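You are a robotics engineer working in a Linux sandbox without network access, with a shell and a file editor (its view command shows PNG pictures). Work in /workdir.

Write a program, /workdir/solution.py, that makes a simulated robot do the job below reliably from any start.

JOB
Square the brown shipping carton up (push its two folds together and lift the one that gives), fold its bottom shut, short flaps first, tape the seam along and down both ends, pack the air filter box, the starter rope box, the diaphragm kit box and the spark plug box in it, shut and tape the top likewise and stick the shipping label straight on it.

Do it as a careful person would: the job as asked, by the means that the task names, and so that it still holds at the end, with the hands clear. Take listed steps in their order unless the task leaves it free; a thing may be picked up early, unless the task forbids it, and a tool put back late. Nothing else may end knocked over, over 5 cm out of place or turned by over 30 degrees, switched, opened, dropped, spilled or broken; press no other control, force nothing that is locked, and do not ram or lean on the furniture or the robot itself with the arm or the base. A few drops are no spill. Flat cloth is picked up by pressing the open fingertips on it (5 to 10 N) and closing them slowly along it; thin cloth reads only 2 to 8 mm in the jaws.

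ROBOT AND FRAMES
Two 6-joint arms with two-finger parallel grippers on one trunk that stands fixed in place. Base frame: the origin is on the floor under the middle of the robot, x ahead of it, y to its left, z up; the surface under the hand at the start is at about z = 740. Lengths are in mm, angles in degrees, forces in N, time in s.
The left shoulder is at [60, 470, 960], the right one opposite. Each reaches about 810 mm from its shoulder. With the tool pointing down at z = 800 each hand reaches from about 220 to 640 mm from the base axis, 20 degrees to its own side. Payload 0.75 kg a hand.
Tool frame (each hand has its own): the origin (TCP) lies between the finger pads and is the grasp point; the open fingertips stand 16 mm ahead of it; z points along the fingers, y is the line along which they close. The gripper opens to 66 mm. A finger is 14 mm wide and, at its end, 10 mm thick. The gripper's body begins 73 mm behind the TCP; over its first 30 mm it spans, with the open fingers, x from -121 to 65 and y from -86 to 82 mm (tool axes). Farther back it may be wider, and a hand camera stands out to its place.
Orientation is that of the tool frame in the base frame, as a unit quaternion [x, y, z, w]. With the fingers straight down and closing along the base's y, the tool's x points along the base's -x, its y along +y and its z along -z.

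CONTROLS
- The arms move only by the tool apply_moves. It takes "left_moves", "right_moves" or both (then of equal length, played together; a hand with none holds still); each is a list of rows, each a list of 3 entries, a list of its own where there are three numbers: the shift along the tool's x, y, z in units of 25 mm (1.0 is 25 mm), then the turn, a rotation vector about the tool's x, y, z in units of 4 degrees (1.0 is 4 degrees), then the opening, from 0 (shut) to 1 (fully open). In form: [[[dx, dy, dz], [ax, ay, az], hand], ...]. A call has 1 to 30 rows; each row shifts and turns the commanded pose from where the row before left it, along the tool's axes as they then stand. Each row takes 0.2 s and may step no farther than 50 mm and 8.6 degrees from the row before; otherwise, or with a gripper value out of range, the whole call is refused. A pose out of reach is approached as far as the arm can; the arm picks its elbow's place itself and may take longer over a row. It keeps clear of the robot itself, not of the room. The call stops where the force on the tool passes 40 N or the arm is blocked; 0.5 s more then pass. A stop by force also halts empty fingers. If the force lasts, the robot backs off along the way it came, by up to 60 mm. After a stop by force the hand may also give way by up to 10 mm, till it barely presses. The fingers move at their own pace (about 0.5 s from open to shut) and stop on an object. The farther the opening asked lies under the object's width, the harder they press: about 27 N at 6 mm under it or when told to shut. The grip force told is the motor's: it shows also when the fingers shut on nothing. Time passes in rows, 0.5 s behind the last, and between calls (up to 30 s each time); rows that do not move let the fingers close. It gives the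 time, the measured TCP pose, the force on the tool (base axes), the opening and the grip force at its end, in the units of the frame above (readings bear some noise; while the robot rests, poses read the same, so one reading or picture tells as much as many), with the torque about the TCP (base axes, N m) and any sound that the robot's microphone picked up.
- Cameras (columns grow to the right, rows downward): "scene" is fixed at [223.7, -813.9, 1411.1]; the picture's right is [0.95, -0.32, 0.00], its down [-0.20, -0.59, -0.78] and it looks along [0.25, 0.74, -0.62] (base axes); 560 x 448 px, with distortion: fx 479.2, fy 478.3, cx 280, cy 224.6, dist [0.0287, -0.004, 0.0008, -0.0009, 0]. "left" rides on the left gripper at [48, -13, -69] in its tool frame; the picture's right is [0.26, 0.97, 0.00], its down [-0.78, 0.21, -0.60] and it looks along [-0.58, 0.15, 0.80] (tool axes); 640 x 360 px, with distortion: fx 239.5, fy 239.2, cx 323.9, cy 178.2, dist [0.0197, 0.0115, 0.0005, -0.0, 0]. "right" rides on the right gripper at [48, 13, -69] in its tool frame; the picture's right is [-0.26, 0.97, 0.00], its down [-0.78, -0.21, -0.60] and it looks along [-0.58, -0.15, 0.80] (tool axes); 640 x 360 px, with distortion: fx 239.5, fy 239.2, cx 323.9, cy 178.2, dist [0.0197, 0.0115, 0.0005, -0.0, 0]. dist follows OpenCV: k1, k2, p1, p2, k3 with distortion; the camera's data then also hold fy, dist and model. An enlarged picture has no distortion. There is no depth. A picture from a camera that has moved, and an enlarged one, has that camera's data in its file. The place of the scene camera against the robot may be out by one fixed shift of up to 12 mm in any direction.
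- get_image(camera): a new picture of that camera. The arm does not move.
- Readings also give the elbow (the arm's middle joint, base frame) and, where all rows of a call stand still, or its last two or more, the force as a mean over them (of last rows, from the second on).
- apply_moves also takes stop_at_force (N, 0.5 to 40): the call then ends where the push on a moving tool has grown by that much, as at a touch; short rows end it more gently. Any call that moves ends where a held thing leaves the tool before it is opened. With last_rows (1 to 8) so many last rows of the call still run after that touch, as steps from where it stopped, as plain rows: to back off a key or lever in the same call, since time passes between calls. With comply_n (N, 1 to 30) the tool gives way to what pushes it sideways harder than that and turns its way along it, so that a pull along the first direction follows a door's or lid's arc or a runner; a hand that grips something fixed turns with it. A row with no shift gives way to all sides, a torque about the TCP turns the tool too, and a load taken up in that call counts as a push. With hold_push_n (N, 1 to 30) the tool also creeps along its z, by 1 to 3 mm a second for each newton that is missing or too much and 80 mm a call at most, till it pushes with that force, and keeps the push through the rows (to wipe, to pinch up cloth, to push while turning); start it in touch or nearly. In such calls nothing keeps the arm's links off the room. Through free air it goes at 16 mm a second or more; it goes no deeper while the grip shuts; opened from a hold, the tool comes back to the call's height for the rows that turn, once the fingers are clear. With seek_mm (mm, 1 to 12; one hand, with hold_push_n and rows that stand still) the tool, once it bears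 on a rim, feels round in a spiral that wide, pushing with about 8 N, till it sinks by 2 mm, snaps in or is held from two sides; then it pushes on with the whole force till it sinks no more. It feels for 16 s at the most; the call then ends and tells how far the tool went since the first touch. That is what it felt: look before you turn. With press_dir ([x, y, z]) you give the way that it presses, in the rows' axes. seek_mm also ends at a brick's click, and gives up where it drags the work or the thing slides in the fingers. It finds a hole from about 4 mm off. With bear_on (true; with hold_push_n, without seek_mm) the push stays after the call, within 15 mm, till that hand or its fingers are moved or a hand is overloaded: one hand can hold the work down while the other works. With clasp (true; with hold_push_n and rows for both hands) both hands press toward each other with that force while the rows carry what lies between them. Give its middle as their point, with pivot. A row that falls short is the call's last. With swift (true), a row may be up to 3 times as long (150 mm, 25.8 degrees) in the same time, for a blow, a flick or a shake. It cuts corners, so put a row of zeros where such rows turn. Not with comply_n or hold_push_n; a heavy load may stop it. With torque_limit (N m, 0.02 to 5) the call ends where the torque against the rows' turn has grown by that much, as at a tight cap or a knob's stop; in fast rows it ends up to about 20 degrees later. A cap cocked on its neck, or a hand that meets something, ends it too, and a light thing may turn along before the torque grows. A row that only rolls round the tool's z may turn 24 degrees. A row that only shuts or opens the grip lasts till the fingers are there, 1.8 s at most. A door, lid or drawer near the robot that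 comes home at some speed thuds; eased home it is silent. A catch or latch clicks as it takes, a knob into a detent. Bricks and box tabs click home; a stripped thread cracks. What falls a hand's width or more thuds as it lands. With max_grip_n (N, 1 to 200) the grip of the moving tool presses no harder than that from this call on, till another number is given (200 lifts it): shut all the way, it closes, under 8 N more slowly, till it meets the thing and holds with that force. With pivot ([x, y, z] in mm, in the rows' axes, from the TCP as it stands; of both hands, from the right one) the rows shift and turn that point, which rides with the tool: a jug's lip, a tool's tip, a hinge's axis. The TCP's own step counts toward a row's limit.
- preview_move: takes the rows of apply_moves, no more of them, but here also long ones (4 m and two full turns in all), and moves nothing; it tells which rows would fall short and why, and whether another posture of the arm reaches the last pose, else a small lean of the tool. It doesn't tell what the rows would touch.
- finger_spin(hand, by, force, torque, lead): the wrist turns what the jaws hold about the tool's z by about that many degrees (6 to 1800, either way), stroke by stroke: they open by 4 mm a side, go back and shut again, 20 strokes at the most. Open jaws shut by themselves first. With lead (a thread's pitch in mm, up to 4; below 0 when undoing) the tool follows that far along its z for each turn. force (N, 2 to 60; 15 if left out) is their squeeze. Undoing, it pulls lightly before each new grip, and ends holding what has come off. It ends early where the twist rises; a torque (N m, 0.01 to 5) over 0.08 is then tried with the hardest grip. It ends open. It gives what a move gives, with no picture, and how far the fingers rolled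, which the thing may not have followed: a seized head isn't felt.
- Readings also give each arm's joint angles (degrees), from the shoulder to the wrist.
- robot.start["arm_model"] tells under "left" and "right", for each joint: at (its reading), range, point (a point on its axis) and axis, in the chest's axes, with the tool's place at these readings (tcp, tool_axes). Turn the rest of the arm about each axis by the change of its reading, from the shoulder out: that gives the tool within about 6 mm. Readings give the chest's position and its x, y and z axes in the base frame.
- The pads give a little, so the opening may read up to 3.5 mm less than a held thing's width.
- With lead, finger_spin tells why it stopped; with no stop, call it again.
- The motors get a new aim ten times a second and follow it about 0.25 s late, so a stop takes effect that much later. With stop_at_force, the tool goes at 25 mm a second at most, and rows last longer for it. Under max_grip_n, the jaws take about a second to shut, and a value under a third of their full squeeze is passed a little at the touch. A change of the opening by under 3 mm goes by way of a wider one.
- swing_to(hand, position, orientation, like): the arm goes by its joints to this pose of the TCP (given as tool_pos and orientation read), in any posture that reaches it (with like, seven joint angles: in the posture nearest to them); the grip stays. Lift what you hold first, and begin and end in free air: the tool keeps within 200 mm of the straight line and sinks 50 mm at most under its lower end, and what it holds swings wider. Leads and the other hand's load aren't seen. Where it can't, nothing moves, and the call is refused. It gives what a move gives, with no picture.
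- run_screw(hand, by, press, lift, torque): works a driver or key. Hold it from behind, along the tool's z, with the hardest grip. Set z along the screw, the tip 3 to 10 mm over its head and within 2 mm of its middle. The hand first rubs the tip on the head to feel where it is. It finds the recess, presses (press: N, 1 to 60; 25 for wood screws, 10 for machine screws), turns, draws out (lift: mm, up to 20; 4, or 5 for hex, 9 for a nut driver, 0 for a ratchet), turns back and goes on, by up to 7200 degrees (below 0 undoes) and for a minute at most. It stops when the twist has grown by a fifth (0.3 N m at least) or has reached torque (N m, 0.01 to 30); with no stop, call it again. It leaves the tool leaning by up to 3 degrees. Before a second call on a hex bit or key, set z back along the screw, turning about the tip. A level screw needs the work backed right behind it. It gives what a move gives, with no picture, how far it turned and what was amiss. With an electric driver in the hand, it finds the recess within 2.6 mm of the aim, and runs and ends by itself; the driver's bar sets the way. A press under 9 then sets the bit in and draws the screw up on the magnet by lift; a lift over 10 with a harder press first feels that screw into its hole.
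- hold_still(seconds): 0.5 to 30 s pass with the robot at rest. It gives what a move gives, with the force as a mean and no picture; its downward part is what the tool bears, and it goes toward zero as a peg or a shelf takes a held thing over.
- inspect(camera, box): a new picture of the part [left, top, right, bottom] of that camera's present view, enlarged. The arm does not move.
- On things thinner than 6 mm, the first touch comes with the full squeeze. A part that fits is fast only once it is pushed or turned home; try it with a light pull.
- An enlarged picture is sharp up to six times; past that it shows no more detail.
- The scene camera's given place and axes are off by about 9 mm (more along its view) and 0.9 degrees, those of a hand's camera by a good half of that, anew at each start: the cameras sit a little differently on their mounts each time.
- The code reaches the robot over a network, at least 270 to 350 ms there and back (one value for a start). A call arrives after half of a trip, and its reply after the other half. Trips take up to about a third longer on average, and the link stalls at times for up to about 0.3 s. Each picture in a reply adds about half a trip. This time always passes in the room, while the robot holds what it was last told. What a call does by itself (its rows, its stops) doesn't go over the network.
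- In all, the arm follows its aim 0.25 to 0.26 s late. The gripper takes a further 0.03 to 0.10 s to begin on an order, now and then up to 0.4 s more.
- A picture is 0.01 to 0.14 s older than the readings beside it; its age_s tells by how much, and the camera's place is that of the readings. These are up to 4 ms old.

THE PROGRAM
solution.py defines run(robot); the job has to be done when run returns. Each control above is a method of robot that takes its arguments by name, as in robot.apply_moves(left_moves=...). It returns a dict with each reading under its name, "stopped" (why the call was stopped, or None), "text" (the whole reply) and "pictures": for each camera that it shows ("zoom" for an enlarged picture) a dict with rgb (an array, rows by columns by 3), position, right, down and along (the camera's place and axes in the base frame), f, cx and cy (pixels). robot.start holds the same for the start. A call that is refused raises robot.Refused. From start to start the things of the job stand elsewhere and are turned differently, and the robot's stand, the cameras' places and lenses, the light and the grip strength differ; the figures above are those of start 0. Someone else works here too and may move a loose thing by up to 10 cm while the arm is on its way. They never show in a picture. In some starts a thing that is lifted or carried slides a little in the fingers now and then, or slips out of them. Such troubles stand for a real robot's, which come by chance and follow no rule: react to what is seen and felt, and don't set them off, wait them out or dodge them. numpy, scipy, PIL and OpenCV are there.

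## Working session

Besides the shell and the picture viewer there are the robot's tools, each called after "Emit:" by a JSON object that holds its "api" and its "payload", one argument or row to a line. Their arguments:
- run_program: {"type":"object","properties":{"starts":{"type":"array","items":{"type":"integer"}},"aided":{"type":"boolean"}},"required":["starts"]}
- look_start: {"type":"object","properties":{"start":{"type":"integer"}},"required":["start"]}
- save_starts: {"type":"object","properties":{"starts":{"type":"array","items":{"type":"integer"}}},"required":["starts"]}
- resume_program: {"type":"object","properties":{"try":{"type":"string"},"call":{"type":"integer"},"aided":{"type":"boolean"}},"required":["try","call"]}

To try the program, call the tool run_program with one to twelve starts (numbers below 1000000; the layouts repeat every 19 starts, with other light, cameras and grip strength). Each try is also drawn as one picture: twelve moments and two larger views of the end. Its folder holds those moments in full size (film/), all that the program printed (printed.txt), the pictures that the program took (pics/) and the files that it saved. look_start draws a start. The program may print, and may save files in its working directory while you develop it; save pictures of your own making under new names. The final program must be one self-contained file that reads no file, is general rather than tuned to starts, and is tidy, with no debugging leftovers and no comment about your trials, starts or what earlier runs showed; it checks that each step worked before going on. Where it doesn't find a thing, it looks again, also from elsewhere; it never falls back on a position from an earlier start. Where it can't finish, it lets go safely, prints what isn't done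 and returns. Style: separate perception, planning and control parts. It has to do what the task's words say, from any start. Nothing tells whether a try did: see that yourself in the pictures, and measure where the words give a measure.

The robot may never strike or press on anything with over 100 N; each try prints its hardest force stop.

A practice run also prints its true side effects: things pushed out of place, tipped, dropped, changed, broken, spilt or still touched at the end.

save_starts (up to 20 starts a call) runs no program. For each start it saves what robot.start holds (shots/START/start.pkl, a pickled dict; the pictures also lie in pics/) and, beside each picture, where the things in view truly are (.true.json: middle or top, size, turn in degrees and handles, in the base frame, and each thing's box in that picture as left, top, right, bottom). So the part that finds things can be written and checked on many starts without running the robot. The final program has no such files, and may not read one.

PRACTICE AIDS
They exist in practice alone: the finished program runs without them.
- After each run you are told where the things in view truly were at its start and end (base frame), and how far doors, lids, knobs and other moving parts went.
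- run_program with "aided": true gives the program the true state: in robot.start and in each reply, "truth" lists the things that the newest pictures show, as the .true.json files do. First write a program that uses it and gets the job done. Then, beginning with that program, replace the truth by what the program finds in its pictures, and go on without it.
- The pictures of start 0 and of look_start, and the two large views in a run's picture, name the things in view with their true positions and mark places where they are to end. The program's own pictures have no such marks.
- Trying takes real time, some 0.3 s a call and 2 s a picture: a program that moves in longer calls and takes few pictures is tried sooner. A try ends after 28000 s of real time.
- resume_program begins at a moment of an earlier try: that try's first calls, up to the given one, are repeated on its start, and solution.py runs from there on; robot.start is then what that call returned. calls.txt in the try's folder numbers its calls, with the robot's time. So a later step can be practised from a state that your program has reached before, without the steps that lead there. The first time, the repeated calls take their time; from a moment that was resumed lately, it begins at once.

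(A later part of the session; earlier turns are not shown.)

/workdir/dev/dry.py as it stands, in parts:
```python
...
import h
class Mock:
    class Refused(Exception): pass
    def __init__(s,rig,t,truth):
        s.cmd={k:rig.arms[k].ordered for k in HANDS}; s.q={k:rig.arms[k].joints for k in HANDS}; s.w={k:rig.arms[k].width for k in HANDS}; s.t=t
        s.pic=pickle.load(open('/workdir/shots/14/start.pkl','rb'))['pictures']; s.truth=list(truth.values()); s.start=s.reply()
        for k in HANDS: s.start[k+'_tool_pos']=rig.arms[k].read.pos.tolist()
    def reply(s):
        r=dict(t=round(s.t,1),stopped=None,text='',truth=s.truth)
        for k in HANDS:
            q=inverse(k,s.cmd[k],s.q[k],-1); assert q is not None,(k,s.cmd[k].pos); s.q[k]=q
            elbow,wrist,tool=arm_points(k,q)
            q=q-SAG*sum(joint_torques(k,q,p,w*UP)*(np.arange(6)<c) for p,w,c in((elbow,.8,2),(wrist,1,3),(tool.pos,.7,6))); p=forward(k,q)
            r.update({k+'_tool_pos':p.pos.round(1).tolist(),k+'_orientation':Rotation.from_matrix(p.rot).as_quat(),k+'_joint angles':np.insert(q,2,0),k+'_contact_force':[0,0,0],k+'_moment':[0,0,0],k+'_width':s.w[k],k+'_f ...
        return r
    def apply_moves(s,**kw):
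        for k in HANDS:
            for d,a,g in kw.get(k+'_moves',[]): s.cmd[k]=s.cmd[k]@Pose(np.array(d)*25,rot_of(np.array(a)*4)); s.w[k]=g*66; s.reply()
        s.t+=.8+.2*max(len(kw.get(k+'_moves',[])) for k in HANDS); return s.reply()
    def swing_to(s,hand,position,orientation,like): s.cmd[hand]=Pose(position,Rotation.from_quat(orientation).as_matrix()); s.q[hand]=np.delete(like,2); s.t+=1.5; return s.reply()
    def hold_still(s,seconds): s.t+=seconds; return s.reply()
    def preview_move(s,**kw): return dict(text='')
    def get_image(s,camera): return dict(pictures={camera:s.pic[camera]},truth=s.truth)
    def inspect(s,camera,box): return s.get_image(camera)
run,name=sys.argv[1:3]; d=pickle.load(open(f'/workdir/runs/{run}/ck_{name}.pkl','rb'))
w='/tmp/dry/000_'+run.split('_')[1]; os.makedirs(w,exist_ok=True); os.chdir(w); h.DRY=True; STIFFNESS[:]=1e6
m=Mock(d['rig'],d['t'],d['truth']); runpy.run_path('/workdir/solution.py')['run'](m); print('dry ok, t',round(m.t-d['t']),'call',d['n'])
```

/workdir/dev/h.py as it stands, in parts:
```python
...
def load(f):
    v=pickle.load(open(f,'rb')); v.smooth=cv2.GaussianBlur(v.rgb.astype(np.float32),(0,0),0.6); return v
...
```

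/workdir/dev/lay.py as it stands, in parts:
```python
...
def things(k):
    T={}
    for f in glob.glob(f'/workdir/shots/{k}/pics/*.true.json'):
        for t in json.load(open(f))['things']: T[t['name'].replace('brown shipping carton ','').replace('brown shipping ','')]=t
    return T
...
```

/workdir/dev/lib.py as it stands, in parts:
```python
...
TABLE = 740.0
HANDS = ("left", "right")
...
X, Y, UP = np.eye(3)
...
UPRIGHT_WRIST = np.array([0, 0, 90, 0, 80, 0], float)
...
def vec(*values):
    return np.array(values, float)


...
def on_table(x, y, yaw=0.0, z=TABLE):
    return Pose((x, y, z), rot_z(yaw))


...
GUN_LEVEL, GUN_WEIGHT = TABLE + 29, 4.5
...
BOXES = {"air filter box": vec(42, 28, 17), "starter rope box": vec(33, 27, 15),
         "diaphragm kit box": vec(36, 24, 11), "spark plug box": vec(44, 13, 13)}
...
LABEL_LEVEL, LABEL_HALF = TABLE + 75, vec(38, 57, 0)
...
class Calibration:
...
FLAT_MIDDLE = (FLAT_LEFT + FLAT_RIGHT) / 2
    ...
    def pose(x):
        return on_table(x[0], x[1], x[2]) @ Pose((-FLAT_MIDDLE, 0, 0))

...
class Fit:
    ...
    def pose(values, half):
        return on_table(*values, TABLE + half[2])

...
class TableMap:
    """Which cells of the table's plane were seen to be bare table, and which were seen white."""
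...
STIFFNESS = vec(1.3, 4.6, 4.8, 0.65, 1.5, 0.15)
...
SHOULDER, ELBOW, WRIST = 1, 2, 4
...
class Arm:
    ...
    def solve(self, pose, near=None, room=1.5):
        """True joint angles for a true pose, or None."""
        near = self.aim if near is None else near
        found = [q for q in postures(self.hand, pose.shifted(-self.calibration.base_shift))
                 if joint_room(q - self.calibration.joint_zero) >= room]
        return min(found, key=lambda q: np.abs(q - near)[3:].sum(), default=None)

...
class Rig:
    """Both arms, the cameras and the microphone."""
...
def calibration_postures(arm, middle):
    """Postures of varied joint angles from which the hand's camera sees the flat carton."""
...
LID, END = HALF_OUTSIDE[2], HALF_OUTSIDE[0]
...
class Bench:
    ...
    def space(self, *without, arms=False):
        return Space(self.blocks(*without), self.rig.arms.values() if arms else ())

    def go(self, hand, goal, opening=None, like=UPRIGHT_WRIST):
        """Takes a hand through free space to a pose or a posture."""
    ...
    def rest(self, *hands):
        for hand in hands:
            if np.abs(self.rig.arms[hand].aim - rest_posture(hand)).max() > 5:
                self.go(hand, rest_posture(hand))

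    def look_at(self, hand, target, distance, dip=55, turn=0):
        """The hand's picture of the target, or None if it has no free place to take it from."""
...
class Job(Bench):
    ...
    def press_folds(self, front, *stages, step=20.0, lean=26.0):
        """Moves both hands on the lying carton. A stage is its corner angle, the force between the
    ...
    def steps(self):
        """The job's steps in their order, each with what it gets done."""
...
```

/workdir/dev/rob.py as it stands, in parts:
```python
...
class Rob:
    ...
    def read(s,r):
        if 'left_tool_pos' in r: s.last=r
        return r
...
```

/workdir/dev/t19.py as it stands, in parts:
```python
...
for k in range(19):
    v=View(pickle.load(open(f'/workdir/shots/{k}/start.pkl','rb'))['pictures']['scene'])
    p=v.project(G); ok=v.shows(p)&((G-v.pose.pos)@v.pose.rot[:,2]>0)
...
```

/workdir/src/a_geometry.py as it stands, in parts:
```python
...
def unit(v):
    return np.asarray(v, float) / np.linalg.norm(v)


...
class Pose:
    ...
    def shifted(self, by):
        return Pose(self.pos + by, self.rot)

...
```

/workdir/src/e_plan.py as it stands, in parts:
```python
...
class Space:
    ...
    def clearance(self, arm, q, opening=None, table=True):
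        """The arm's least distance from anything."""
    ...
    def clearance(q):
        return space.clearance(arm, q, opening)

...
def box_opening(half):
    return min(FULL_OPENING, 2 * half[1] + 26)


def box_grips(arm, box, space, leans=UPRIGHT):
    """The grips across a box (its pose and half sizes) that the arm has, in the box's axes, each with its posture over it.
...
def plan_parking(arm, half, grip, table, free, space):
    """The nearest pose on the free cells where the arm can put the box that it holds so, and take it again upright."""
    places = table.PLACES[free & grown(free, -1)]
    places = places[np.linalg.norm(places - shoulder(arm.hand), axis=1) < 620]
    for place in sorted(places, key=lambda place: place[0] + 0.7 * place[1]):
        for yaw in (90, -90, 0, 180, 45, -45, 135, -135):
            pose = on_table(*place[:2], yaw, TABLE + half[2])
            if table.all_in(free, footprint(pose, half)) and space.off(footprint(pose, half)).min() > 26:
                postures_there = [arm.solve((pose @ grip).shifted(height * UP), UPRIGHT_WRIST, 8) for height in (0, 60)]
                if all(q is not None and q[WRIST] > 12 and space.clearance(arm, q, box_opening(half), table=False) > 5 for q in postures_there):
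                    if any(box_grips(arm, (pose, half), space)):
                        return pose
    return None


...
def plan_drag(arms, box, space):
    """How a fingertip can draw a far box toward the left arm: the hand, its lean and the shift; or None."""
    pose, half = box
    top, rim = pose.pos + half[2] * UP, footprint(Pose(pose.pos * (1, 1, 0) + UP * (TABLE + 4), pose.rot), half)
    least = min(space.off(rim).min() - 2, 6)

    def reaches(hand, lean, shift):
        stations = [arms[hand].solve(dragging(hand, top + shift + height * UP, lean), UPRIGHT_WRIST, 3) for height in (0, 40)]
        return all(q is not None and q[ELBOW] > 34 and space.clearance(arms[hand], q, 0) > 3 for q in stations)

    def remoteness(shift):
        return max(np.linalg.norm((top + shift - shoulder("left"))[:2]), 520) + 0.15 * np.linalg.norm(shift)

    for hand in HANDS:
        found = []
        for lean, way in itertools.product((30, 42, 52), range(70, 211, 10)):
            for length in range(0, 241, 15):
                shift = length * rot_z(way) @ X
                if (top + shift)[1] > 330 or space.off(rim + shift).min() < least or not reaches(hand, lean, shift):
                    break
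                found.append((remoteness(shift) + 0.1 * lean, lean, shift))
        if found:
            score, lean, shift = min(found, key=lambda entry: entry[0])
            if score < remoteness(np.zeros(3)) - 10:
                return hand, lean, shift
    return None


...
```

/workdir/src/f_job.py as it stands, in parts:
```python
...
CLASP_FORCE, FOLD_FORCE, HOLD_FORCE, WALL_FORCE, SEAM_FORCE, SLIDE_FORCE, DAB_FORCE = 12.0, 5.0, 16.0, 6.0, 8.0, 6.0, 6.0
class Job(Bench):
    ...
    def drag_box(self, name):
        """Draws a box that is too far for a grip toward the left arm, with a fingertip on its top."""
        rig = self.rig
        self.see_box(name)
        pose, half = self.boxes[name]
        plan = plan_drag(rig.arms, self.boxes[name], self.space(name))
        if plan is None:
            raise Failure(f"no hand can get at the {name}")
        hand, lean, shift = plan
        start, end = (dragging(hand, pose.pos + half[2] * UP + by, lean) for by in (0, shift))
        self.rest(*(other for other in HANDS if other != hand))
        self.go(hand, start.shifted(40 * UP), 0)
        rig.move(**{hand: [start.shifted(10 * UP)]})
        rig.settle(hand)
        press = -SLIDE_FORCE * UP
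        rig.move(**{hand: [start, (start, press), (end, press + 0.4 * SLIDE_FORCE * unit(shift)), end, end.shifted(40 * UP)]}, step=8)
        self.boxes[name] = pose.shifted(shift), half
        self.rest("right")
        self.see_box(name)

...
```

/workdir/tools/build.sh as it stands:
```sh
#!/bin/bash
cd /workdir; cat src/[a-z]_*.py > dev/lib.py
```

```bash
        if self.gun_in_hand and not self.holds("right", 2 * HANDLE_HALF[1]):
            self.forget_gun(self.gun_home)
        held = {"left": self.box_in_hand, "right": self.gun_in_hand or self.label_roll}
        for hand, arm in rig.arms.items():
            with contextlib.suppress(Failure):
                if not held[hand]:
                    arm.contact = TIP * UP
                    rig.grip(hand, min(max(arm.opening, arm.width + 8), FULL_OPENING), rows=2)
                if self.space().clearance(arm, arm.aim) < 25:
                    back = arm.goal.advanced(-15).shifted(10 * UP)
                    rig.move(**{hand: [back, back.shifted(50 * UP)]}, step=10, partly=True)
        if self.box_in_hand:
            self.put_box_down()
        self.rest("left")
        if self.gun_in_hand:
            self.put_gun_back()
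        self.rest("right")

    def persist(self, step, tries=3):
        """Does a step, and after a mishap gets clear and tries it again."""
        for tries_left in reversed(range(tries)):
            try:
                return step()
            except Failure as failure:
                print(f"Mishap: {failure}.")
                with contextlib.suppress(Failure):
                    self.recover()
                if not tries_left:
                    raise

    def steps(self):
        """The job's steps in their order, each with what it gets done."""
        return [("calibrating the arms", self.calibrate_arms),
                ("finding the things", self.survey),
                ("making room", self.clear_boxes),
                ("squaring the carton up", self.square_up),
                ("shutting and taping the bottom", functools.partial(self.seal, 180)),
                ("turning the carton upright", self.turn_upright),
                ("opening the top wide", self.spread_long_flaps),
                *((f"packing the {name}", functools.partial(self.pack, name)) for name in BOXES),
                ("shutting and taping the top", functools.partial(self.seal, 0)),
                ("sticking the label on", self.stick_label),
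                ("checking the label", self.check_label),
                ("getting the hands clear", functools.partial(self.rest, *HANDS))]


def run(robot):
    job = Job(Rig(robot))
    steps = job.steps()
    for k, (_, step) in enumerate(steps):
        try:
            job.persist(step)
        except Failure:
            print("Not done: " + "; ".join(name for name, _ in steps[k:]) + ".")
            return
    print("Done: the carton is packed, taped and labelled.")
E
python3 - <<'E'
def sub(p,a,b,n=1):
    s=open(p).read(); assert s.count(a)>=1,(p,a); open(p,'w').write(s.replace(a,b) if n==0 else s.replace(a,b,n))
P='/workdir/src/e_plan.py'
sub('/workdir/src/a_geometry.py','import functools','import contextlib\nimport functools')
sub(P,"CLASP_OPENING, EASY_SPOT = 40.0, (400, 20, -85)","CLASP_OPENING = 40.0\nEASY_SPOT, TURNING_SPOT, PACKING_SPOT = (400, 20, -85), (410, 30, -90), (395, 75, -90)")
sub(P,"SEALING_SPOT = (420, -28, -62)","SEALING_SPOT, SEALING_DRIFTS = (420, -28, -62), (Pose(), Pose((2, 5, 0), rot_z(-1)))")
sub(P,"def viewpoint(","# Dip, turn and share of the wished distance for one look after another.\nVIEWPOINTS = ((62, 0, 1.0), (52, 35, 1.15), (52, -35, 1.15), (75, 0, 1.35))\n\n\ndef viewpoint(")
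E
sh tools/build.sh
cat > dev/full.py <<'E'
"""dev driver: real perception, truth only for the log"""
from h import *
import h,traceback
def thing_err(T,n,P,per=180):
    t=T.get(n)
    return '?' if t is None or P is None else f"{P.pos[0]-t['centre'][0]:.0f},{P.pos[1]-t['centre'][1]:.0f},{wrap(P.yaw-t['yaw'],per):.0f}"
class Dev(Job):
    def say(s,*a):
        rb=s.rig.robot
        with open('notes.txt','a') as f: print(f"[{rb.n} t{s.rig.reply['t']:.0f} c{time.process_time():.0f}]",*a,file=f)
    def truth(s,tag,look=True):
        rb=s.rig.robot
        if not rb.truth: return s.say(tag,s.carton and tell(s.carton),heard(s.rig))
        if look: rb.get_image(camera='scene')
        T=rb.truth; o=[]
        try:
            c=true_carton(s.rig,False)
            if s.carton: o+=['true',tell(c),'err',(s.carton.pose.pos-c.pose.pos).round(),round(wrap(s.carton.pose.yaw-c.pose.yaw),1)]
            elif s.flat: o+=['flat',c.front.pos[:2].round(),round(c.front.yaw),'c',round(c.corner),'err',(s.flat.pos-c.front.pos)[:2].round(),round(wrap(s.flat.yaw-c.front.yaw),1)]
        except Exception as e: o+=['no carton']
        s.say(tag,*o,heard(s.rig))
    def things(s,tag):
        T=s.rig.robot.truth
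        s.say(tag,*[f"{n[:3]}{b[0].pos[:2].round().astype(int)}{b[0].yaw:.0f}({thing_err(T,n,b[0])})" for n,b in s.boxes.items()],'gun',thing_err(T,'red tape gun',s.gun,360),'label',thing_err(T,'shipping label',s.label))
def wrapm(name,kind):
    def f(s,*a,**k):
        try: r=getattr(Job,name)(s,*a,**k)
        except Failure as e:
            s.say('FAIL in',name,e); raise
        tag=name+' '+' '.join(str(np.round(x)) if isinstance(x,(int,float,np.ndarray)) else x[:3] if isinstance(x,str) else '' for x in a[:4])
        if kind=='c': s.truth(tag)
        elif kind=='n': s.truth(tag,False)
        elif kind=='t': s.things(tag)
        elif kind=='r': s.say(tag,r)
        return r
    setattr(Dev,name,f)
for n in 'calibrate_arms slide_flat lift_fold shut_short_flaps shut_long_flaps spread_long_flaps tape_seam take_gun put_gun_back peel_label lay_label recover pack'.split(): wrapm(n,'c')
for n in 'see_carton see_flat carry check_tape check_label'.split(): wrapm(n,'n')
for n in 'survey see_box see_gun drag_box put_box_down'.split(): wrapm(n,'t')
for n in 'press_folds take_box'.split(): wrapm(n,'r')
_look=Rig.look
def look(rig,hand):
    v=_look(rig,hand); os.makedirs('views',exist_ok=True); keep(f'views/{rig.robot.n:04d}',v,rig); return v
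Rig.look=look
def slim(v):
    v.__dict__.pop('masks',None); return v
def drive(robot,first=None,last=99,cls=Dev,before=None):
    rig,st=begin(robot,'*' if first is None else first); job=cls(rig); k0=0
    if st: vars(job).update(st['job']); k0=st.get('k',0)
    if before: before(job)
    steps=job.steps()
    for k in range(k0,min(last+1,len(steps))):
        job.say('==',k,steps[k][0])
        try: job.persist(steps[k][1])
        except Failure: print('NOT DONE from',k,steps[k][0]); break
        except Exception: print(traceback.format_exc()[-900:]); break
        state={a:b for a,b in vars(job).items() if a!='rig'}
        if k>0: state.pop('views',None)
        else: state['views']=[slim(v) for v in job.views]
        import io,contextlib
        with contextlib.redirect_stdout(io.StringIO()): checkpoint(rig,f's{k+1}',job=state,k=k+1)
        job.say('CK',f's{k+1}','call',rig.robot.n)
    else: print('steps done to',k)
    return job
E
cat > solution.py <<'E'
import sys; sys.path.insert(0,'/workdir/dev')
from full import *
def run(robot):
    drive(robot,last=3)
E
cd dev; python3 -c "import full"; python3 -m pyflakes lib.py 2>&1 | head; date
```

```text
python3.13: No module named pyflakes
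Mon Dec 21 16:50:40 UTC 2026
```

```bash
cd /workdir/dev; cat > dry_all.py <<'E'
"""kinematic dry run of the whole job on true layouts: python3 dry_all.py LAST k..."""
import sys,traceback
from h import *
from lay import things
import lib
src=open('dry.py').read(); exec(src[src.index('class Mock'):src.index('run,name=')])
STIFFNESS[:]=1e6
lib.gone_from=lambda *a:False; lib.box_in_carton=lambda *a:True
Rig.look=lambda s,h:True
class Dry(Job):
    def calibrate_arms(s):
        T=s.T; c=T.get('carton',dict(centre=[430,10],yaw=-90)); s.rest(*HANDS); flat=on_table(*c['centre'][:2],c['yaw'])
        s.search('f',lambda v:1,[vec(400,-70,TABLE)],('right',),420)
        for h in ('right','left'):
            for q in calibration_postures(s.rig.arms[h],flat@(FLAT_MIDDLE,0,5)): s.go(h,q)
            s.rest(h)
        s.flat=flat
    def survey(s):
        T=s.T; o=[s.look_at('left',t,370,62) for t in [vec(330,450,TABLE),vec(480,320,TABLE),vec(600,80,TABLE)]]; s.rest('left')
        o+=[s.look_at('right',t,370,55) for t in [vec(620,-200,TABLE),s.flat.pos+(70,-400,0)]]; s.rest('right')
        if not all(o): s.o.append(str(o))
        t=T['shipping label']; s.label=on_table(*t['centre'][:2],t['yaw'],LABEL_LEVEL)
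        t=T.get('red tape gun',dict(centre=[s.flat.pos[0]+44,s.flat.pos[1]-401],yaw=10)); s.gun=on_table(*t['centre'][:2],t['yaw'],GUN_LEVEL)
        s.boxes={n:(on_table(*T[n]['centre'][:2],T[n]['yaw'],TABLE+BOXES[n][2]),BOXES[n]) for n in BOXES}
        s.table=TableMap([]); P=s.table.PLACES; s.bare=(P[...,0]>min(290,s.flat.pos[0]-120))&(P[...,0]<660)&(P[...,1]<max(400,max(b[0].pos[1] for b in s.boxes.values())+70))
    def see_box(s,n,from_here=False):
        if not from_here: s.search(n,lambda v:1,[s.boxes[n][0].pos],('left',),260)
    def see_flat(s): s.search('flat',lambda v:1,[s.flat@(FLAT_MIDDLE,0,0)],('right','left'),380)
    def see_carton(s,hands=HANDS,guesses=None,shear=2):
        o=[s.look_at(h,s.carton.pose.pos,370,50,0) for h in hands]
        if not all(o): s.o.append(f'noview{o}')
        if s.carton.roll!=-90: s.carton.corner=90.
    def see_gun(s): s.search('gun',lambda v:1,[s.gun.pos],('right',),270)
    def search(s,what,find,*a):
        super().search(what,lambda v:1,*a); return s.label
    def holds(s,*a): return True
    def check_tape(s): s.see_carton()
    def check_label(s): s.see_carton(); s.search('l',0,[s.carton.pose.pos+LID*UP],HANDS,280)
    def drag_box(s,n):
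        p=s.boxes[n][0].pos; super().drag_box(n); s.o.append(f'drag {n[:3]}{p[:2].astype(int)}{s.boxes[n][0].pos[:2].astype(int)}')
    def put_box_down(s,*a):
        n=s.box_in_hand[0]; super().put_box_down(*a); s.o.append(f'{n[:3]}{s.boxes[n][0].pos[:2].astype(int)}')
    def slide_flat(s,p): s.o.append(f'slide{(p.pos-s.flat.pos)[:2].astype(int)}'); super().slide_flat(p)
    def carry(s,*a):
        r=super().carry(*a)
        if not r: s.o.append(f'nocarry{a}')
        return r
class Rb: pass
for k in map(int,sys.argv[2:]):
    Rb.start=pickle.load(open(f'/workdir/shots/{k}/start.pkl','rb')); m=Mock(Rig(Rb),0,{}); job=Dry(Rig(m)); job.T=things(k); job.o=[]; t=time.time()
    for name,step in job.steps()[:int(sys.argv[1])+1]:
        try: step()
        except Failure as e: job.o.append(f'FAIL {name}: {e} @'+'>'.join(f.name for f in traceback.extract_tb(e.__traceback__)[1:])); break
    print(k,f't{m.t:.0f} c{time.time()-t:.0f}',*job.o,flush=True)
E
export OMP_NUM_THREADS=1; timeout 550 python3 dry_all.py 99 14 0 1 2 > /tmp/d1 2>&1 & OMP_NUM_THREADS=1 timeout 550 python3 dry_all.py 99 3 4 5 6 > /tmp/d2 2>&1; wait; cat /tmp/d1 /tmp/d2
```

```text
14 t286 c20 spa[440 320] sta[510 310] drag dia[615 103][575 324] dia[590 240] slide[-15  75] FAIL squaring the carton up: the carton's fold does not lift @square_up>lift_fold
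0 t312 c15 spa[290 320] sta[360 310] dia[450 300] drag air[629 -78][474 105] air[550 320] slide[ 0 75] FAIL squaring the carton up: the carton's fold does not lift @square_up>lift_fold
1 t283 c12 air[330 240] spa[310 360] drag sta[638  90][566 287] sta[600 260] slide[-15 -15] FAIL squaring the carton up: the carton's fold does not lift @square_up>lift_fold
2 t282 c7 air[320 320] spa[390 320] sta[460 340] drag dia[619  77][492 183] dia[590 240] FAIL squaring the carton up: the carton's fold does not lift @square_up>lift_fold
3 t301 c9 air[230 320] sta[320 310] spa[210 150] drag dia[494  47][449 124] dia[410 300] slide[60 15] FAIL squaring the carton up: the carton's fold does not lift @square_up>lift_fold
4 t332 c9 dia[310 340] air[390 340] spa[460 320] drag sta[595 -95][595  25] drag sta[595  25][518 236] sta[530 310] slide[-15 -15] FAIL squaring the carton up: the carton's fold does not lift @square_up>lift_fold
5 t228 c6 spa[340 390] sta[590 300] dia[590 400] FAIL squaring the carton up: the carton's fold does not lift @square_up>lift_fold
6 t291 c8 air[320 340] spa[390 340] sta[460 310] drag dia[604 -34][578  36] dia[590 240] slide[-15 -15] FAIL squaring the carton up: the carton's fold does not lift @square_up>lift_fold
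```

```bash
cd /workdir; python3 - <<'E'
def sub(p,a,b,n=1):
    s=open(p).read(); assert s.count(a)>=1,(p,a); open(p,'w').write(s.replace(a,b) if n==0 else s.replace(a,b,n))
P='/workdir/src/e_plan.py'
sub(P,"if all(q is not None and q[WRIST] > 12 and space","if all(q is not None and q[WRIST] > 12 and q[ELBOW] > 30 for q in postures_there) and all(space")
sub(P,'''                postures_there = [arm.solve((pose @ grip).shifted(height * UP), UPRIGHT_WRIST, 8) for height in (0, 60)]
                if all(q is not None and q[WRIST] > 12 and q[ELBOW] > 30 for q in postures_there) and all(space.clearance(arm, q, box_opening(half), table=False) > 5 for q in postures_there):
                    if any(box_grips(arm, (pose, half), space)):
                        return pose
''','''                track = [arm.solve((pose @ grip).shifted(height * UP), UPRIGHT_WRIST, 8) for height in (0, 60)]
                if all(q is not None and q[WRIST] > 12 and space.clearance(arm, q, box_opening(half), table=False) > 5 for q in track):
                    if any(q[ELBOW] > 48 for _, q in box_grips(arm, (pose, half), space)):
                        return pose
''')
sub('/workdir/dev/dry_all.py',"    def holds(s,*a): return True\n","    def holds(s,*a): return True\n    def press_folds(s,f,*st,**k): super().press_folds(f,*st,**k); return -.5*st[-1][0]\n")
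E
sh tools/build.sh; cd dev; export OMP_NUM_THREADS=1; timeout 570 python3 dry_all.py 99 14 0 1 2 7 8 9 10 11 > /tmp/d1 2>&1 & timeout 570 python3 dry_all.py 99 3 4 5 6 12 13 15 16 17 18 > /tmp/d2 2>&1; wait; cat /tmp/d1 /tmp/d2
```

```text
14 t1099 c69 spa[440 320] sta[510 310] drag dia[615 103][575 324] dia[590 260] slide[-15  75]
0 t1098 c59 spa[290 320] sta[360 310] dia[450 300] drag air[629 -78][474 105] air[550 320] slide[ 0 75]
1 t1088 c59 air[330 240] spa[310 360] drag sta[638  90][566 287] sta[590 280] slide[-15 -15]
2 t1073 c73 air[320 320] spa[390 320] sta[460 340] drag dia[619  77][492 183] dia[550 310]
7 t1079 c99 spa[240 320] air[340 360] dia[460 320] drag sta[545  -1][483 168] sta[540 310] slide[30 30]
8 t1037 c94 air[310 320] dia[300 430] spa[380 400] slide[-30   0]
9 t188 c8 air[330 320] dia[430 360] FAIL making room: the left hand cannot reach along its way to [528. 285. 818.] @clear_boxes>park_box>drag_box>drag_box>move
10 t1038 c86 spa[310 330] air[380 400] sta[560 310] slide[-15   0]
3 t756 c43 air[230 320] sta[320 310] spa[210 150] drag dia[494  47][449 124] dia[410 300] slide[60 15] spa[220 -80] FAIL packing the spark plug box: the left hand has no free way to [220. -70. 842.] @pack>take_box>go
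4 t1136 c60 dia[310 340] air[390 340] spa[460 320] drag sta[595 -95][595  25] drag sta[595  25][518 236] sta[530 310] slide[-15 -15]
5 t1019 c53 spa[340 390] sta[590 300] dia[590 400]
6 t1086 c54 air[320 340] spa[390 340] sta[460 310] drag dia[604 -34][578  36] dia[550 300] slide[-15 -15]
12 t1100 c100 sta[550 380] air[330 210] spa[310 330] slide[-15   0] air[380 320]
13 t707 c71 air[330 320] spa[490 320] sta[560 310] drag dia[670 168][566 228] dia[340 220] slide[  0 -30] FAIL packing the diaphragm kit box: no hand can get at the diaphragm kit box @pack>park_box>drag_box>drag_box
15 t606 c60 spa[300 320] dia[590 260] sta[320 220] slide[-30 -45] FAIL packing the starter rope box: no hand can get at the starter rope box @pack>park_box>drag_box>drag_box
16 t1079 c81 air[330 320] spa[400 320] dia[480 300] drag sta[609  53][493 190] sta[590 280]
17 t201 c9 air[330 320] sta[420 310] dia[510 300] FAIL making room: the right hand cannot reach along its way to [525.  91. 816.] @clear_boxes>park_box>drag_box>drag_box>move
```

```bash
cd /workdir; cat > tools/ed.py <<'E'
A,B,C,D,P,J=['/workdir/src/'+n for n in ('a_geometry.py','b_camera.py','c_things.py','d_control.py','e_plan.py','f_job.py')]
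def sub(p,a,b,n=1):
    s=open(p).read(); assert s.count(a)>=1,(p,a); open(p,'w').write(s.replace(a,b) if n==0 else s.replace(a,b,n))
def cut(p,a,b,new=''):
    s=open(p).read(); i=s.index(a); j=s.index(b,i) if b else len(s); open(p,'w').write(s[:i]+new+s[j:]); return s[i:j]
import atexit,os
atexit.register(lambda:os.system('sh /workdir/tools/build.sh'))
E
PYTHONPATH=tools python3 - <<'E'
from ed import *
sub(P,"return all(q is not None and q[ELBOW] > 34 and space","return all(q is not None and q[ELBOW] > 34 and q[WRIST] > 10 and space")
sub(P,"itertools.product((30, 42, 52), range(70, 211, 10))","itertools.product((25, 35, 43, 50, 55), range(70, 211, 10))")
sub(J,'''(end, press + 0.4 * SLIDE_FORCE * unit(shift)), end, end.shifted(40 * UP)]}, step=8)''','''(end, press + 0.4 * SLIDE_FORCE * unit(shift)), end, end.shifted(40 * UP)]},
                 step=8, partly=True)''')
E
cd dev; export OMP_NUM_THREADS=1; timeout 570 python3 dry_all.py 2 14 0 1 2 7 9 > /tmp/d1 2>&1 & timeout 570 python3 dry_all.py 2 3 4 6 13 16 17 > /tmp/d2 2>&1; wait; cat /tmp/d1 /tmp/d2
```

```text
14 t234 c9 spa[440 320] sta[510 310] drag dia[615 103][575 324] dia[590 260]
0 t256 c12 spa[290 320] sta[360 310] dia[450 300] drag air[629 -78][474 105] air[550 320]
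1 t224 c10 air[330 240] spa[310 360] drag sta[638  90][601 296] sta[590 280]
2 t247 c8 air[320 320] spa[390 320] sta[460 340] drag dia[619  77][492 183] dia[550 310]
7 t248 c11 spa[240 320] air[340 360] dia[460 320] drag sta[545  -1][483 168] sta[540 310]
9 t258 c11 air[330 320] dia[430 360] drag spa[650  86][575 215] spa[580 230] drag sta[639 -85][613 -14] FAIL making room: no hand can get at the starter rope box @clear_boxes>park_box>drag_box>drag_box
3 t243 c10 air[230 320] sta[320 310] spa[210 150] drag dia[494  47][449 124] dia[410 300]
4 t268 c8 dia[310 340] air[390 340] spa[460 320] drag sta[595 -95][581 -21] drag sta[581 -21][581  68] sta[530 310]
6 t241 c7 air[320 340] spa[390 340] sta[460 310] drag dia[604 -34][578  36] dia[550 300]
13 t262 c11 air[330 320] spa[490 320] sta[560 310] drag dia[670 168][566 228] dia[340 220]
16 t255 c9 air[330 320] spa[400 320] dia[480 300] drag sta[609  53][517 130] sta[590 280]
17 t242 c11 air[330 320] sta[420 310] dia[510 300] drag spa[ 610 -111][543  72] spa[590 260]
```

Emit:
{"api": "run_program", "payload": {
  "starts": [14,9,13,1,3],
  "aided": true
}}

```text
start 14: the program ran to its end; ended at 277 s after 114 calls; force stops 0; side effects: none; picture: runs/060_start14/film.png
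truly, at the start (base frame, mm): brown shipping carton middle [405.0, 55.0, 742.0], turned -90.0 degrees; air filter box middle [289.0, 320.0, 757.0], turned -90.0 degrees; brown shipping carton inside top [360.0, 55.0, 818.0], turned -90.0 degrees; starter rope box middle [523.0, 217.0, 755.0], turned -177.0 degrees; diaphragm kit box middle [615.0, 103.0, 751.0], turned -94.0 degrees; spark plug box middle [427.0, 308.0, 753.0], turned 22.0 degrees; shipping label middle [605.0, -170.0, 815.0], turned -90.0 degrees; brown shipping carton back bottom flap middle [316.0, -95.0, 751.0], turned to 0.0 degrees (shut 90.0, open 0.0); brown shipping carton back wall middle [405.0, -95.0, 751.0], turned to 178.0 degrees (shut 90.0, open 0.0); brown shipping carton back top flap middle [494.0, -95.0, 751.0], turned to 0.0 degrees (shut 90.0, open 0.0); brown shipping carton front bottom flap middle [316.0, 55.0, 742.0], turned to 0.0 degrees (shut 90.0, open 0.0); brown shipping carton left bottom flap middle [320.0, 90.0, 748.0], turned to 0.0 degrees (shut 90.0, open 0.0); brown shipping carton left wall middle [405.0, 90.0, 748.0], turned to 2.0 degrees (shut 90.0, open 0.0); brown shipping carton front top flap middle [494.0, 55.0, 742.0], turned to 0.0 degrees (shut 90.0, open 0.0); brown shipping carton left top flap middle [490.0, 90.0, 748.0], turned to 0.0 degrees (shut 90.0, open 0.0); red tape gun middle [449.0, -346.0, 769.0], turned 10.0 degrees
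truly, at the end (base frame, mm): brown shipping carton middle [405.0, 55.0, 742.0], turned -90.0 degrees; air filter box middle [289.0, 320.0, 757.0], turned -90.0 degrees; brown shipping carton inside top [360.0, 55.0, 818.0], turned -90.0 degrees; starter rope box middle [328.0, 430.0, 755.0], turned -90.0 degrees; diaphragm kit box middle [615.0, 103.0, 751.0], turned -94.0 degrees; spark plug box middle [260.0, 441.0, 753.0], turned 90.0 degrees; shipping label middle [605.0, -170.0, 815.0], turned -90.0 degrees; red tape gun middle [449.0, -346.0, 769.0], turned 10.0 degrees
truly, parts that move: brown shipping carton back bottom flap turns from 90 (shut) to 0 (open) degrees: 0 at the start, 0 to 0 on the way, 0 at the end; brown shipping carton back wall turns from 90 (shut) to 0 (open) degrees: 178 at the start, 178 to 178 on the way, 178 at the end; brown shipping carton back top flap turns from 90 (shut) to 0 (open) degrees: 0 at the start, 0 to 0 on the way, 0 at the end; brown shipping carton front bottom flap turns from 90 (shut) to 0 (open) degrees: 0 at the start, 0 to 0 on the way, 0 at the end; brown shipping carton left bottom flap turns from 90 (shut) to 0 (open) degrees: 0 at the start, 0 to 0 on the way, 0 at the end; brown shipping carton left wall turns from 90 (shut) to 0 (open) degrees: 2 at the start, 2 to 2 on the way, 2 at the end; brown shipping carton front top flap turns from 90 (shut) to 0 (open) degrees: 0 at the start, 0 to 0 on the way, 0 at the end; brown shipping carton left top flap turns from 90 (shut) to 0 (open) degrees: 0 at the start, 0 to 0 on the way, 0 at the end
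Mishap: the diaphragm kit box was not found.
Mishap: the diaphragm kit box was not found.
Mishap: the diaphragm kit box was not found.
NOT DONE from 2 making room

start 9: the program ran to its end; ended at 509 s after 236 calls; force stops 0; side effects: none; picture: runs/060_start9/film.png
truly, at the start (base frame, mm): brown shipping carton middle [443.0, 7.0, 742.0], turned -95.0 degrees; air filter box middle [364.0, 311.0, 757.0], turned 65.0 degrees; brown shipping carton inside top [398.0, 11.0, 818.0], turned -95.0 degrees; starter rope box middle [639.0, -85.0, 755.0], turned 177.0 degrees; diaphragm kit box middle [417.0, 197.0, 751.0], turned 171.0 degrees; spark plug box middle [650.0, 86.0, 753.0], turned -91.0 degrees; shipping label middle [698.0, -257.0, 815.0], turned -82.0 degrees; brown shipping carton left bottom flap middle [361.0, 50.0, 748.0], turned to 0.0 degrees (shut 90.0, open 0.0); brown shipping carton left wall middle [446.0, 42.0, 748.0], turned to 2.0 degrees (shut 90.0, open 0.0); brown shipping carton front bottom flap middle [354.0, 15.0, 742.0], turned to 0.0 degrees (shut 90.0, open 0.0); brown shipping carton left top flap middle [530.0, 34.0, 748.0], turned to 0.0 degrees (shut 90.0, open 0.0); brown shipping carton front top flap middle [531.0, -1.0, 742.0], turned to 0.0 degrees (shut 90.0, open 0.0); rope pulley middle [670.0, -970.0, 753.0], turned -65.0 degrees; brown shipping carton back bottom flap middle [341.0, -134.0, 751.0], turned to 0.0 degrees (shut 90.0, open 0.0); brown shipping carton back wall middle [429.0, -142.0, 751.0], turned to 178.0 degrees (shut 90.0, open 0.0); shim board middle [560.0, -1095.0, 749.0], turned -90.0 degrees
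truly, at the end (base frame, mm): brown shipping carton middle [443.0, 7.0, 742.0], turned -95.0 degrees; brown shipping carton inside top [398.0, 11.0, 818.0], turned -95.0 degrees; starter rope box middle [625.0, 138.0, 755.0], turned 164.0 degrees; shipping label middle [698.0, -257.0, 815.0], turned -82.0 degrees; red tape gun middle [431.0, -388.0, 769.0], turned 17.0 degrees; brown shipping carton right bottom flap middle [341.0, -169.0, 744.0], turned to -0.0 degrees (shut 90.0, open 0.0); brown shipping carton right wall middle [426.0, -177.0, 744.0], turned to 2.0 degrees (shut 90.0, open 0.0)
truly, parts that move: brown shipping carton left bottom flap turns from 90 (shut) to 0 (open) degrees: 0 at the start, 0 to 0 on the way, 0 at the end; brown shipping carton left wall turns from 90 (shut) to 0 (open) degrees: 2 at the start, 2 to 2 on the way, 2 at the end; brown shipping carton front bottom flap turns from 90 (shut) to 0 (open) degrees: 0 at the start, 0 to 0 on the way, 0 at the end; brown shipping carton left top flap turns from 90 (shut) to 0 (open) degrees: 0 at the start, 0 to 0 on the way, 0 at the end; brown shipping carton front top flap turns from 90 (shut) to 0 (open) degrees: 0 at the start, 0 to 0 on the way, 0 at the end; brown shipping carton back bottom flap turns from 90 (shut) to 0 (open) degrees: 0 at the start, 0 to 0 on the way, 0 at the end; brown shipping carton back wall turns from 90 (shut) to 0 (open) degrees: 178 at the start, 178 to 178 on the way, 178 at the end; brown shipping carton right bottom flap turns from 90 (shut) to 0 (open) degrees: -0 at the start, -0 to -0 on the way, -0 at the end
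/workdir/dev/h.py:82: UserWarning: Optimal rotation is not uniquely or poorly defined for the given sets of vectors.
  A,B=np.array(pts,float).transpose(1,0,2); R=Rotation.align_vectors(B-B.mean(0),A-A.mean(0))[0].as_matrix()
Mishap: the starter rope box is not where the hand comes for it.
Mishap: the starter rope box was not found.
Mishap: the starter rope box is not where the hand comes for it.
NOT DONE from 2 making room

start 13: the program ran to its end; ended at 430 s after 198 calls; force stops 0; side effects: none; picture: runs/060_start13/film.png
truly, at the start (base frame, mm): brown shipping carton middle [455.0, 55.0, 742.0], turned -90.0 degrees; air filter box middle [340.0, 256.0, 757.0], turned -120.0 degrees; brown shipping carton inside top [410.0, 55.0, 818.0], turned -90.0 degrees; starter rope box middle [633.0, 324.0, 755.0], turned -93.0 degrees; diaphragm kit box middle [670.0, 168.0, 751.0], turned -117.0 degrees; spark plug box middle [460.0, 255.0, 753.0], turned -94.0 degrees; shipping label middle [655.0, -170.0, 815.0], turned -90.0 degrees; brown shipping carton back bottom flap middle [366.0, -95.0, 751.0], turned to 0.0 degrees (shut 90.0, open 0.0); brown shipping carton right bottom flap middle [370.0, -130.0, 744.0], turned to -0.0 degrees (shut 90.0, open 0.0); brown shipping carton front bottom flap middle [366.0, 55.0, 742.0], turned to 0.0 degrees (shut 90.0, open 0.0); brown shipping carton left bottom flap middle [370.0, 90.0, 748.0], turned to 0.0 degrees (shut 90.0, open 0.0); brown shipping carton back wall middle [455.0, -95.0, 751.0], turned to 178.0 degrees (shut 90.0, open 0.0); brown shipping carton left wall middle [455.0, 90.0, 748.0], turned to 2.0 degrees (shut 90.0, open 0.0); brown shipping carton right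 wall middle [455.0, -130.0, 744.0], turned to 2.0 degrees (shut 90.0, open 0.0); brown shipping carton left top flap middle [540.0, 90.0, 748.0], turned to 0.0 degrees (shut 90.0, open 0.0); brown shipping carton back top flap middle [544.0, -95.0, 751.0], turned to 0.0 degrees (shut 90.0, open 0.0)
truly, at the end (base frame, mm): brown shipping carton middle [447.0, 40.0, 742.0], turned -95.0 degrees; air filter box middle [327.0, 315.0, 757.0], turned -90.0 degrees; starter rope box middle [367.0, 426.0, 755.0], turned -92.0 degrees; diaphragm kit box middle [328.0, 537.0, 751.0], turned -180.0 degrees; shipping label middle [655.0, -170.0, 815.0], turned -90.0 degrees; brown shipping carton back bottom flap middle [357.0, 31.0, 894.0], turned to 0.0 degrees (shut 90.0, open 0.0); brown shipping carton back wall middle [445.0, 23.0, 894.0], turned to 96.7 degrees (shut 90.0, open 0.0); brown shipping carton left bottom flap middle [372.0, 151.0, 818.0], turned to 0.0 degrees (shut 90.0, open 0.0); brown shipping carton right bottom flap middle [351.0, -72.0, 818.0], turned to -0.0 degrees (shut 90.0, open 0.0); brown shipping carton right wall middle [435.0, -80.0, 818.0], turned to 83.3 degrees (shut 90.0, open 0.0); brown shipping carton left wall middle [457.0, 143.0, 818.0], turned to 83.3 degrees (shut 90.0, open 0.0); brown shipping carton back top flap middle [534.0, 14.0, 894.0], turned to 0.0 degrees (shut 90.0, open 0.0); brown shipping carton right top flap middle [520.0, -88.0, 818.0], turned to -0.0 degrees (shut 90.0, open 0.0); brown shipping carton left top flap middle [541.0, 135.0, 818.0], turned to 0.0 degrees (shut 90.0, open 0.0); brown shipping carton front bottom flap middle [358.0, 48.0, 742.0], turned to 0.1 degrees (shut 90.0, open 0.0);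 brown shipping carton front top flap middle [535.0, 32.0, 742.0], turned to 0.4 degrees (shut 90.0, open 0.0)
truly, parts that move: brown shipping carton back bottom flap turns from 90 (shut) to 0 (open) degrees: 0 at the start, 0 to 0 on the way, 0 at the end; brown shipping carton right bottom flap turns from 90 (shut) to 0 (open) degrees: -0 at the start, -0 to -0 on the way, -0 at the end; brown shipping carton front bottom flap turns from 90 (shut) to 0 (open) degrees: 0 at the start, 0 to 0.1 on the way, 0.1 at the end; brown shipping carton left bottom flap turns from 90 (shut) to 0 (open) degrees: 0 at the start, 0 to 0 on the way, 0 at the end; brown shipping carton back wall turns from 90 (shut) to 0 (open) degrees: 178 at the start, 45 to 178 on the way, 96.7 at the end; brown shipping carton left wall turns from 90 (shut) to 0 (open) degrees: 2 at the start, 2 to 135 on the way, 83.3 at the end; brown shipping carton right wall turns from 90 (shut) to 0 (open) degrees: 2 at the start, 2 to 135 on the way, 83.3 at the end; brown shipping carton left top flap turns from 90 (shut) to 0 (open) degrees: 0 at the start, 0 to 0 on the way, 0 at the end
Mishap: the carton has sprung back.
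steps done to 3

start 1: the program ran to its end; ended at 242 s after 107 calls; force stops 0; side effects: none; picture: runs/060_start1/film.png
truly, at the start (base frame, mm): brown shipping carton middle [422.0, 65.0, 742.0], turned -83.0 degrees; air filter box middle [355.0, 353.0, 757.0], turned -18.0 degrees; brown shipping carton inside top [378.0, 60.0, 818.0], turned -83.0 degrees; starter rope box middle [638.0, 90.0, 755.0], turned -119.0 degrees; diaphragm kit box middle [545.0, 366.0, 751.0], turned 44.0 degrees; spark plug box middle [569.0, 236.0, 753.0], turned 107.0 degrees; shipping label middle [636.0, -152.0, 815.0], turned -104.0 degrees; brown shipping carton back bottom flap middle [351.0, -94.0, 751.0], turned to 0.0 degrees (shut 90.0, open 0.0); brown shipping carton back wall middle [440.0, -84.0, 751.0], turned to 178.0 degrees (shut 90.0, open 0.0); brown shipping carton front bottom flap middle [334.0, 55.0, 742.0], turned to 0.0 degrees (shut 90.0, open 0.0); brown shipping carton left bottom flap middle [334.0, 90.0, 748.0], turned to 0.0 degrees (shut 90.0, open 0.0); brown shipping carton left wall middle [418.0, 100.0, 748.0], turned to 2.0 degrees (shut 90.0, open 0.0); brown shipping carton back top flap middle [528.0, -74.0, 751.0], turned to 0.0 degrees (shut 90.0, open 0.0); brown shipping carton front top flap middle [511.0, 75.0, 742.0], turned to 0.0 degrees (shut 90.0, open 0.0); brown shipping carton left top flap middle [503.0, 109.0, 748.0], turned to 0.0 degrees (shut 90.0, open 0.0); label feeder middle [661.0, -158.0, 777.0], turned -104.0 degrees
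truly, at the end (base frame, mm): brown shipping carton middle [422.0, 65.0, 742.0], turned -83.0 degrees; air filter box middle [324.0, 322.0, 757.0], turned -89.0 degrees; starter rope box middle [590.0, 130.0, 755.0], turned -118.0 degrees; diaphragm kit box middle [545.0, 366.0, 751.0], turned 44.0 degrees; spark plug box middle [569.0, 236.0, 753.0], turned 107.0 degrees; shipping label middle [636.0, -152.0, 815.0], turned -104.0 degrees; red tape gun middle [575.0, -375.0, 769.0], turned 8.0 degrees
truly, parts that move: brown shipping carton back bottom flap turns from 90 (shut) to 0 (open) degrees: 0 at the start, 0 to 0 on the way, 0 at the end; brown shipping carton back wall turns from 90 (shut) to 0 (open) degrees: 178 at the start, 178 to 178 on the way, 178 at the end; brown shipping carton front bottom flap turns from 90 (shut) to 0 (open) degrees: 0 at the start, 0 to 0 on the way, 0 at the end; brown shipping carton left bottom flap turns from 90 (shut) to 0 (open) degrees: 0 at the start, 0 to 0 on the way, 0 at the end; brown shipping carton left wall turns from 90 (shut) to 0 (open) degrees: 2 at the start, 2 to 2 on the way, 2 at the end; brown shipping carton back top flap turns from 90 (shut) to 0 (open) degrees: 0 at the start, 0 to 0 on the way, 0 at the end; brown shipping carton front top flap turns from 90 (shut) to 0 (open) degrees: 0 at the start, 0 to 0 on the way, 0 at the end; brown shipping carton left top flap turns from 90 (shut) to 0 (open) degrees: 0 at the start, 0 to 0 on the way, 0 at the end
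Mishap: no hand can get at the starter rope box.
Mishap: no hand can get at the starter rope box.
Mishap: no hand can get at the starter rope box.
NOT DONE from 2 making room

start 3: the program ran to its end; ended at 351 s after 148 calls; force stops 1, the hardest at 40 N; side effects: order plug is still touched; picture: runs/060_start3/film.png
truly, at the start (base frame, mm): brown shipping carton middle [317.0, -72.0, 742.0], turned -107.0 degrees; air filter box middle [346.0, 281.0, 757.0], turned -125.0 degrees; brown shipping carton inside top [274.0, -58.0, 818.0], turned -107.0 degrees; starter rope box middle [387.0, 149.0, 755.0], turned -76.0 degrees; diaphragm kit box middle [494.0, 47.0, 751.0], turned -125.0 degrees; spark plug box middle [497.0, 154.0, 753.0], turned 115.0 degrees; shipping label middle [515.0, -258.0, 815.0], turned -99.0 degrees; brown shipping carton back wall middle [273.0, -215.0, 751.0], turned to 178.0 degrees (shut 90.0, open 0.0); brown shipping carton back top flap middle [357.0, -241.0, 751.0], turned to 0.0 degrees (shut 90.0, open 0.0); brown shipping carton left wall middle [327.0, -38.0, 748.0], turned to 2.0 degrees (shut 90.0, open 0.0); brown shipping carton front top flap middle [402.0, -98.0, 742.0], turned to 0.0 degrees (shut 90.0, open 0.0); brown shipping carton back bottom flap middle [188.0, -189.0, 751.0], turned to 0.0 degrees (shut 90.0, open 0.0); brown shipping carton left top flap middle [408.0, -63.0, 748.0], turned to 0.0 degrees (shut 90.0, open 0.0); brown shipping carton left bottom flap middle [246.0, -13.0, 748.0], turned to 0.0 degrees (shut 90.0, open 0.0); brown shipping carton front bottom flap middle [232.0, -45.0, 742.0], turned to 0.0 degrees (shut 90.0, open 0.0); label feeder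 middle [540.0, -262.0, 777.0], turned -99.0 degrees
truly, at the end (base frame, mm): brown shipping carton middle [317.0, -72.0, 742.0], turned -107.0 degrees; air filter box middle [219.0, 135.0, 757.0], turned -91.0 degrees; brown shipping carton inside top [274.0, -58.0, 818.0], turned -107.0 degrees; starter rope box middle [217.0, 122.0, 789.0], turned 179.0 degrees; diaphragm kit box middle [494.0, 47.0, 751.0], turned -125.0 degrees; spark plug box middle [206.0, 115.0, 816.0], turned 91.0 degrees; shipping label middle [515.0, -258.0, 815.0], turned -99.0 degrees; brown shipping carton left bottom flap middle [246.0, -13.0, 748.0], turned to 0.0 degrees (shut 90.0, open 0.0); brown shipping carton front bottom flap middle [232.0, -45.0, 742.0], turned to 0.0 degrees (shut 90.0, open 0.0); brown shipping carton left wall middle [327.0, -38.0, 748.0], turned to 2.0 degrees (shut 90.0, open 0.0); brown shipping carton left top flap middle [408.0, -63.0, 748.0], turned to 0.0 degrees (shut 90.0, open 0.0); red tape gun middle [450.0, -465.0, 769.0], turned -6.0 degrees; brown shipping carton front top flap middle [402.0, -98.0, 742.0], turned to 0.0 degrees (shut 90.0, open 0.0); brown shipping carton back bottom flap middle [188.0, -189.0, 751.0], turned to 0.0 degrees (shut 90.0, open 0.0); brown shipping carton back wall middle [273.0, -215.0, 751.0], turned to 178.0 degrees (shut 90.0, open 0.0); brown shipping carton right top flap middle [343.0, -273.0, 744.0], turned to -0.0 degrees (shut 90.0, open 0.0)
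truly, parts that move: brown shipping carton back wall turns from 90 (shut) to 0 (open) degrees: 178 at the start, 178 to 178 on the way, 178 at the end; brown shipping carton back top flap turns from 90 (shut) to 0 (open) degrees: 0 at the start, 0 to 0 on the way, 0 at the end; brown shipping carton left wall turns from 90 (shut) to 0 (open) degrees: 2 at the start, 2 to 2 on the way, 2 at the end; brown shipping carton front top flap turns from 90 (shut) to 0 (open) degrees: 0 at the start, 0 to 0 on the way, 0 at the end; brown shipping carton back bottom flap turns from 90 (shut) to 0 (open) degrees: 0 at the start, 0 to 0 on the way, 0 at the end; brown shipping carton left top flap turns from 90 (shut) to 0 (open) degrees: 0 at the start, 0 to 0 on the way, 0 at the end; brown shipping carton left bottom flap turns from 90 (shut) to 0 (open) degrees: 0 at the start, 0 to 0 on the way, 0 at the end; brown shipping carton front bottom flap turns from 90 (shut) to 0 (open) degrees: 0 at the start, 0 to 0 on the way, 0 at the end
Mishap: the pictures of the flat carton do not agree.
SHORT 101 hed as far as the arm can: row 5 (row 5: the arm would meet the robot's body; short by 7.0 mm and 1.0 degrees)
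Mishap: left hand out of reach, approached as far as the arm can: row 5 (row 5: the arm would meet the robot's body; short by 7.0 mm and 1.0 degrees).
SHORT 104 hed as far as the arm can: row 2 (row 2: the arm would meet the robot's body; short by 3.0 mm and 0.0 degrees)
SHORT 123 hed as far as the arm can: row 1 (row 1: the arm would meet the robot's body; short by 7.0 mm and 0.0 degrees)
Mishap: left hand out of reach, approached as far as the arm can: row 1 (row 1: the arm would meet the robot's body; short by 7.0 mm and 0.0 degrees).
SHORT 131 hed as far as the arm can: row 2 (row 2: the arm would meet the robot's body; short by 4.0 mm and 0.0 degrees)
SHORT 143 ed as far as the arm can: row 9 (row 9: the arm would meet the robot's body; short by 15.0 mm and 1.0 degrees)
Mishap: left hand out of reach, approached as far as the arm can: row 9 (row 9: the arm would meet the robot's body; short by 15.0 mm and 1.0 degrees).
SHORT 147 ed as far as the arm can: row 1 (row 1: the arm would meet the robot's body; short by 10.0 mm and 1.0 degrees)
NOT DONE from 2 making room
```

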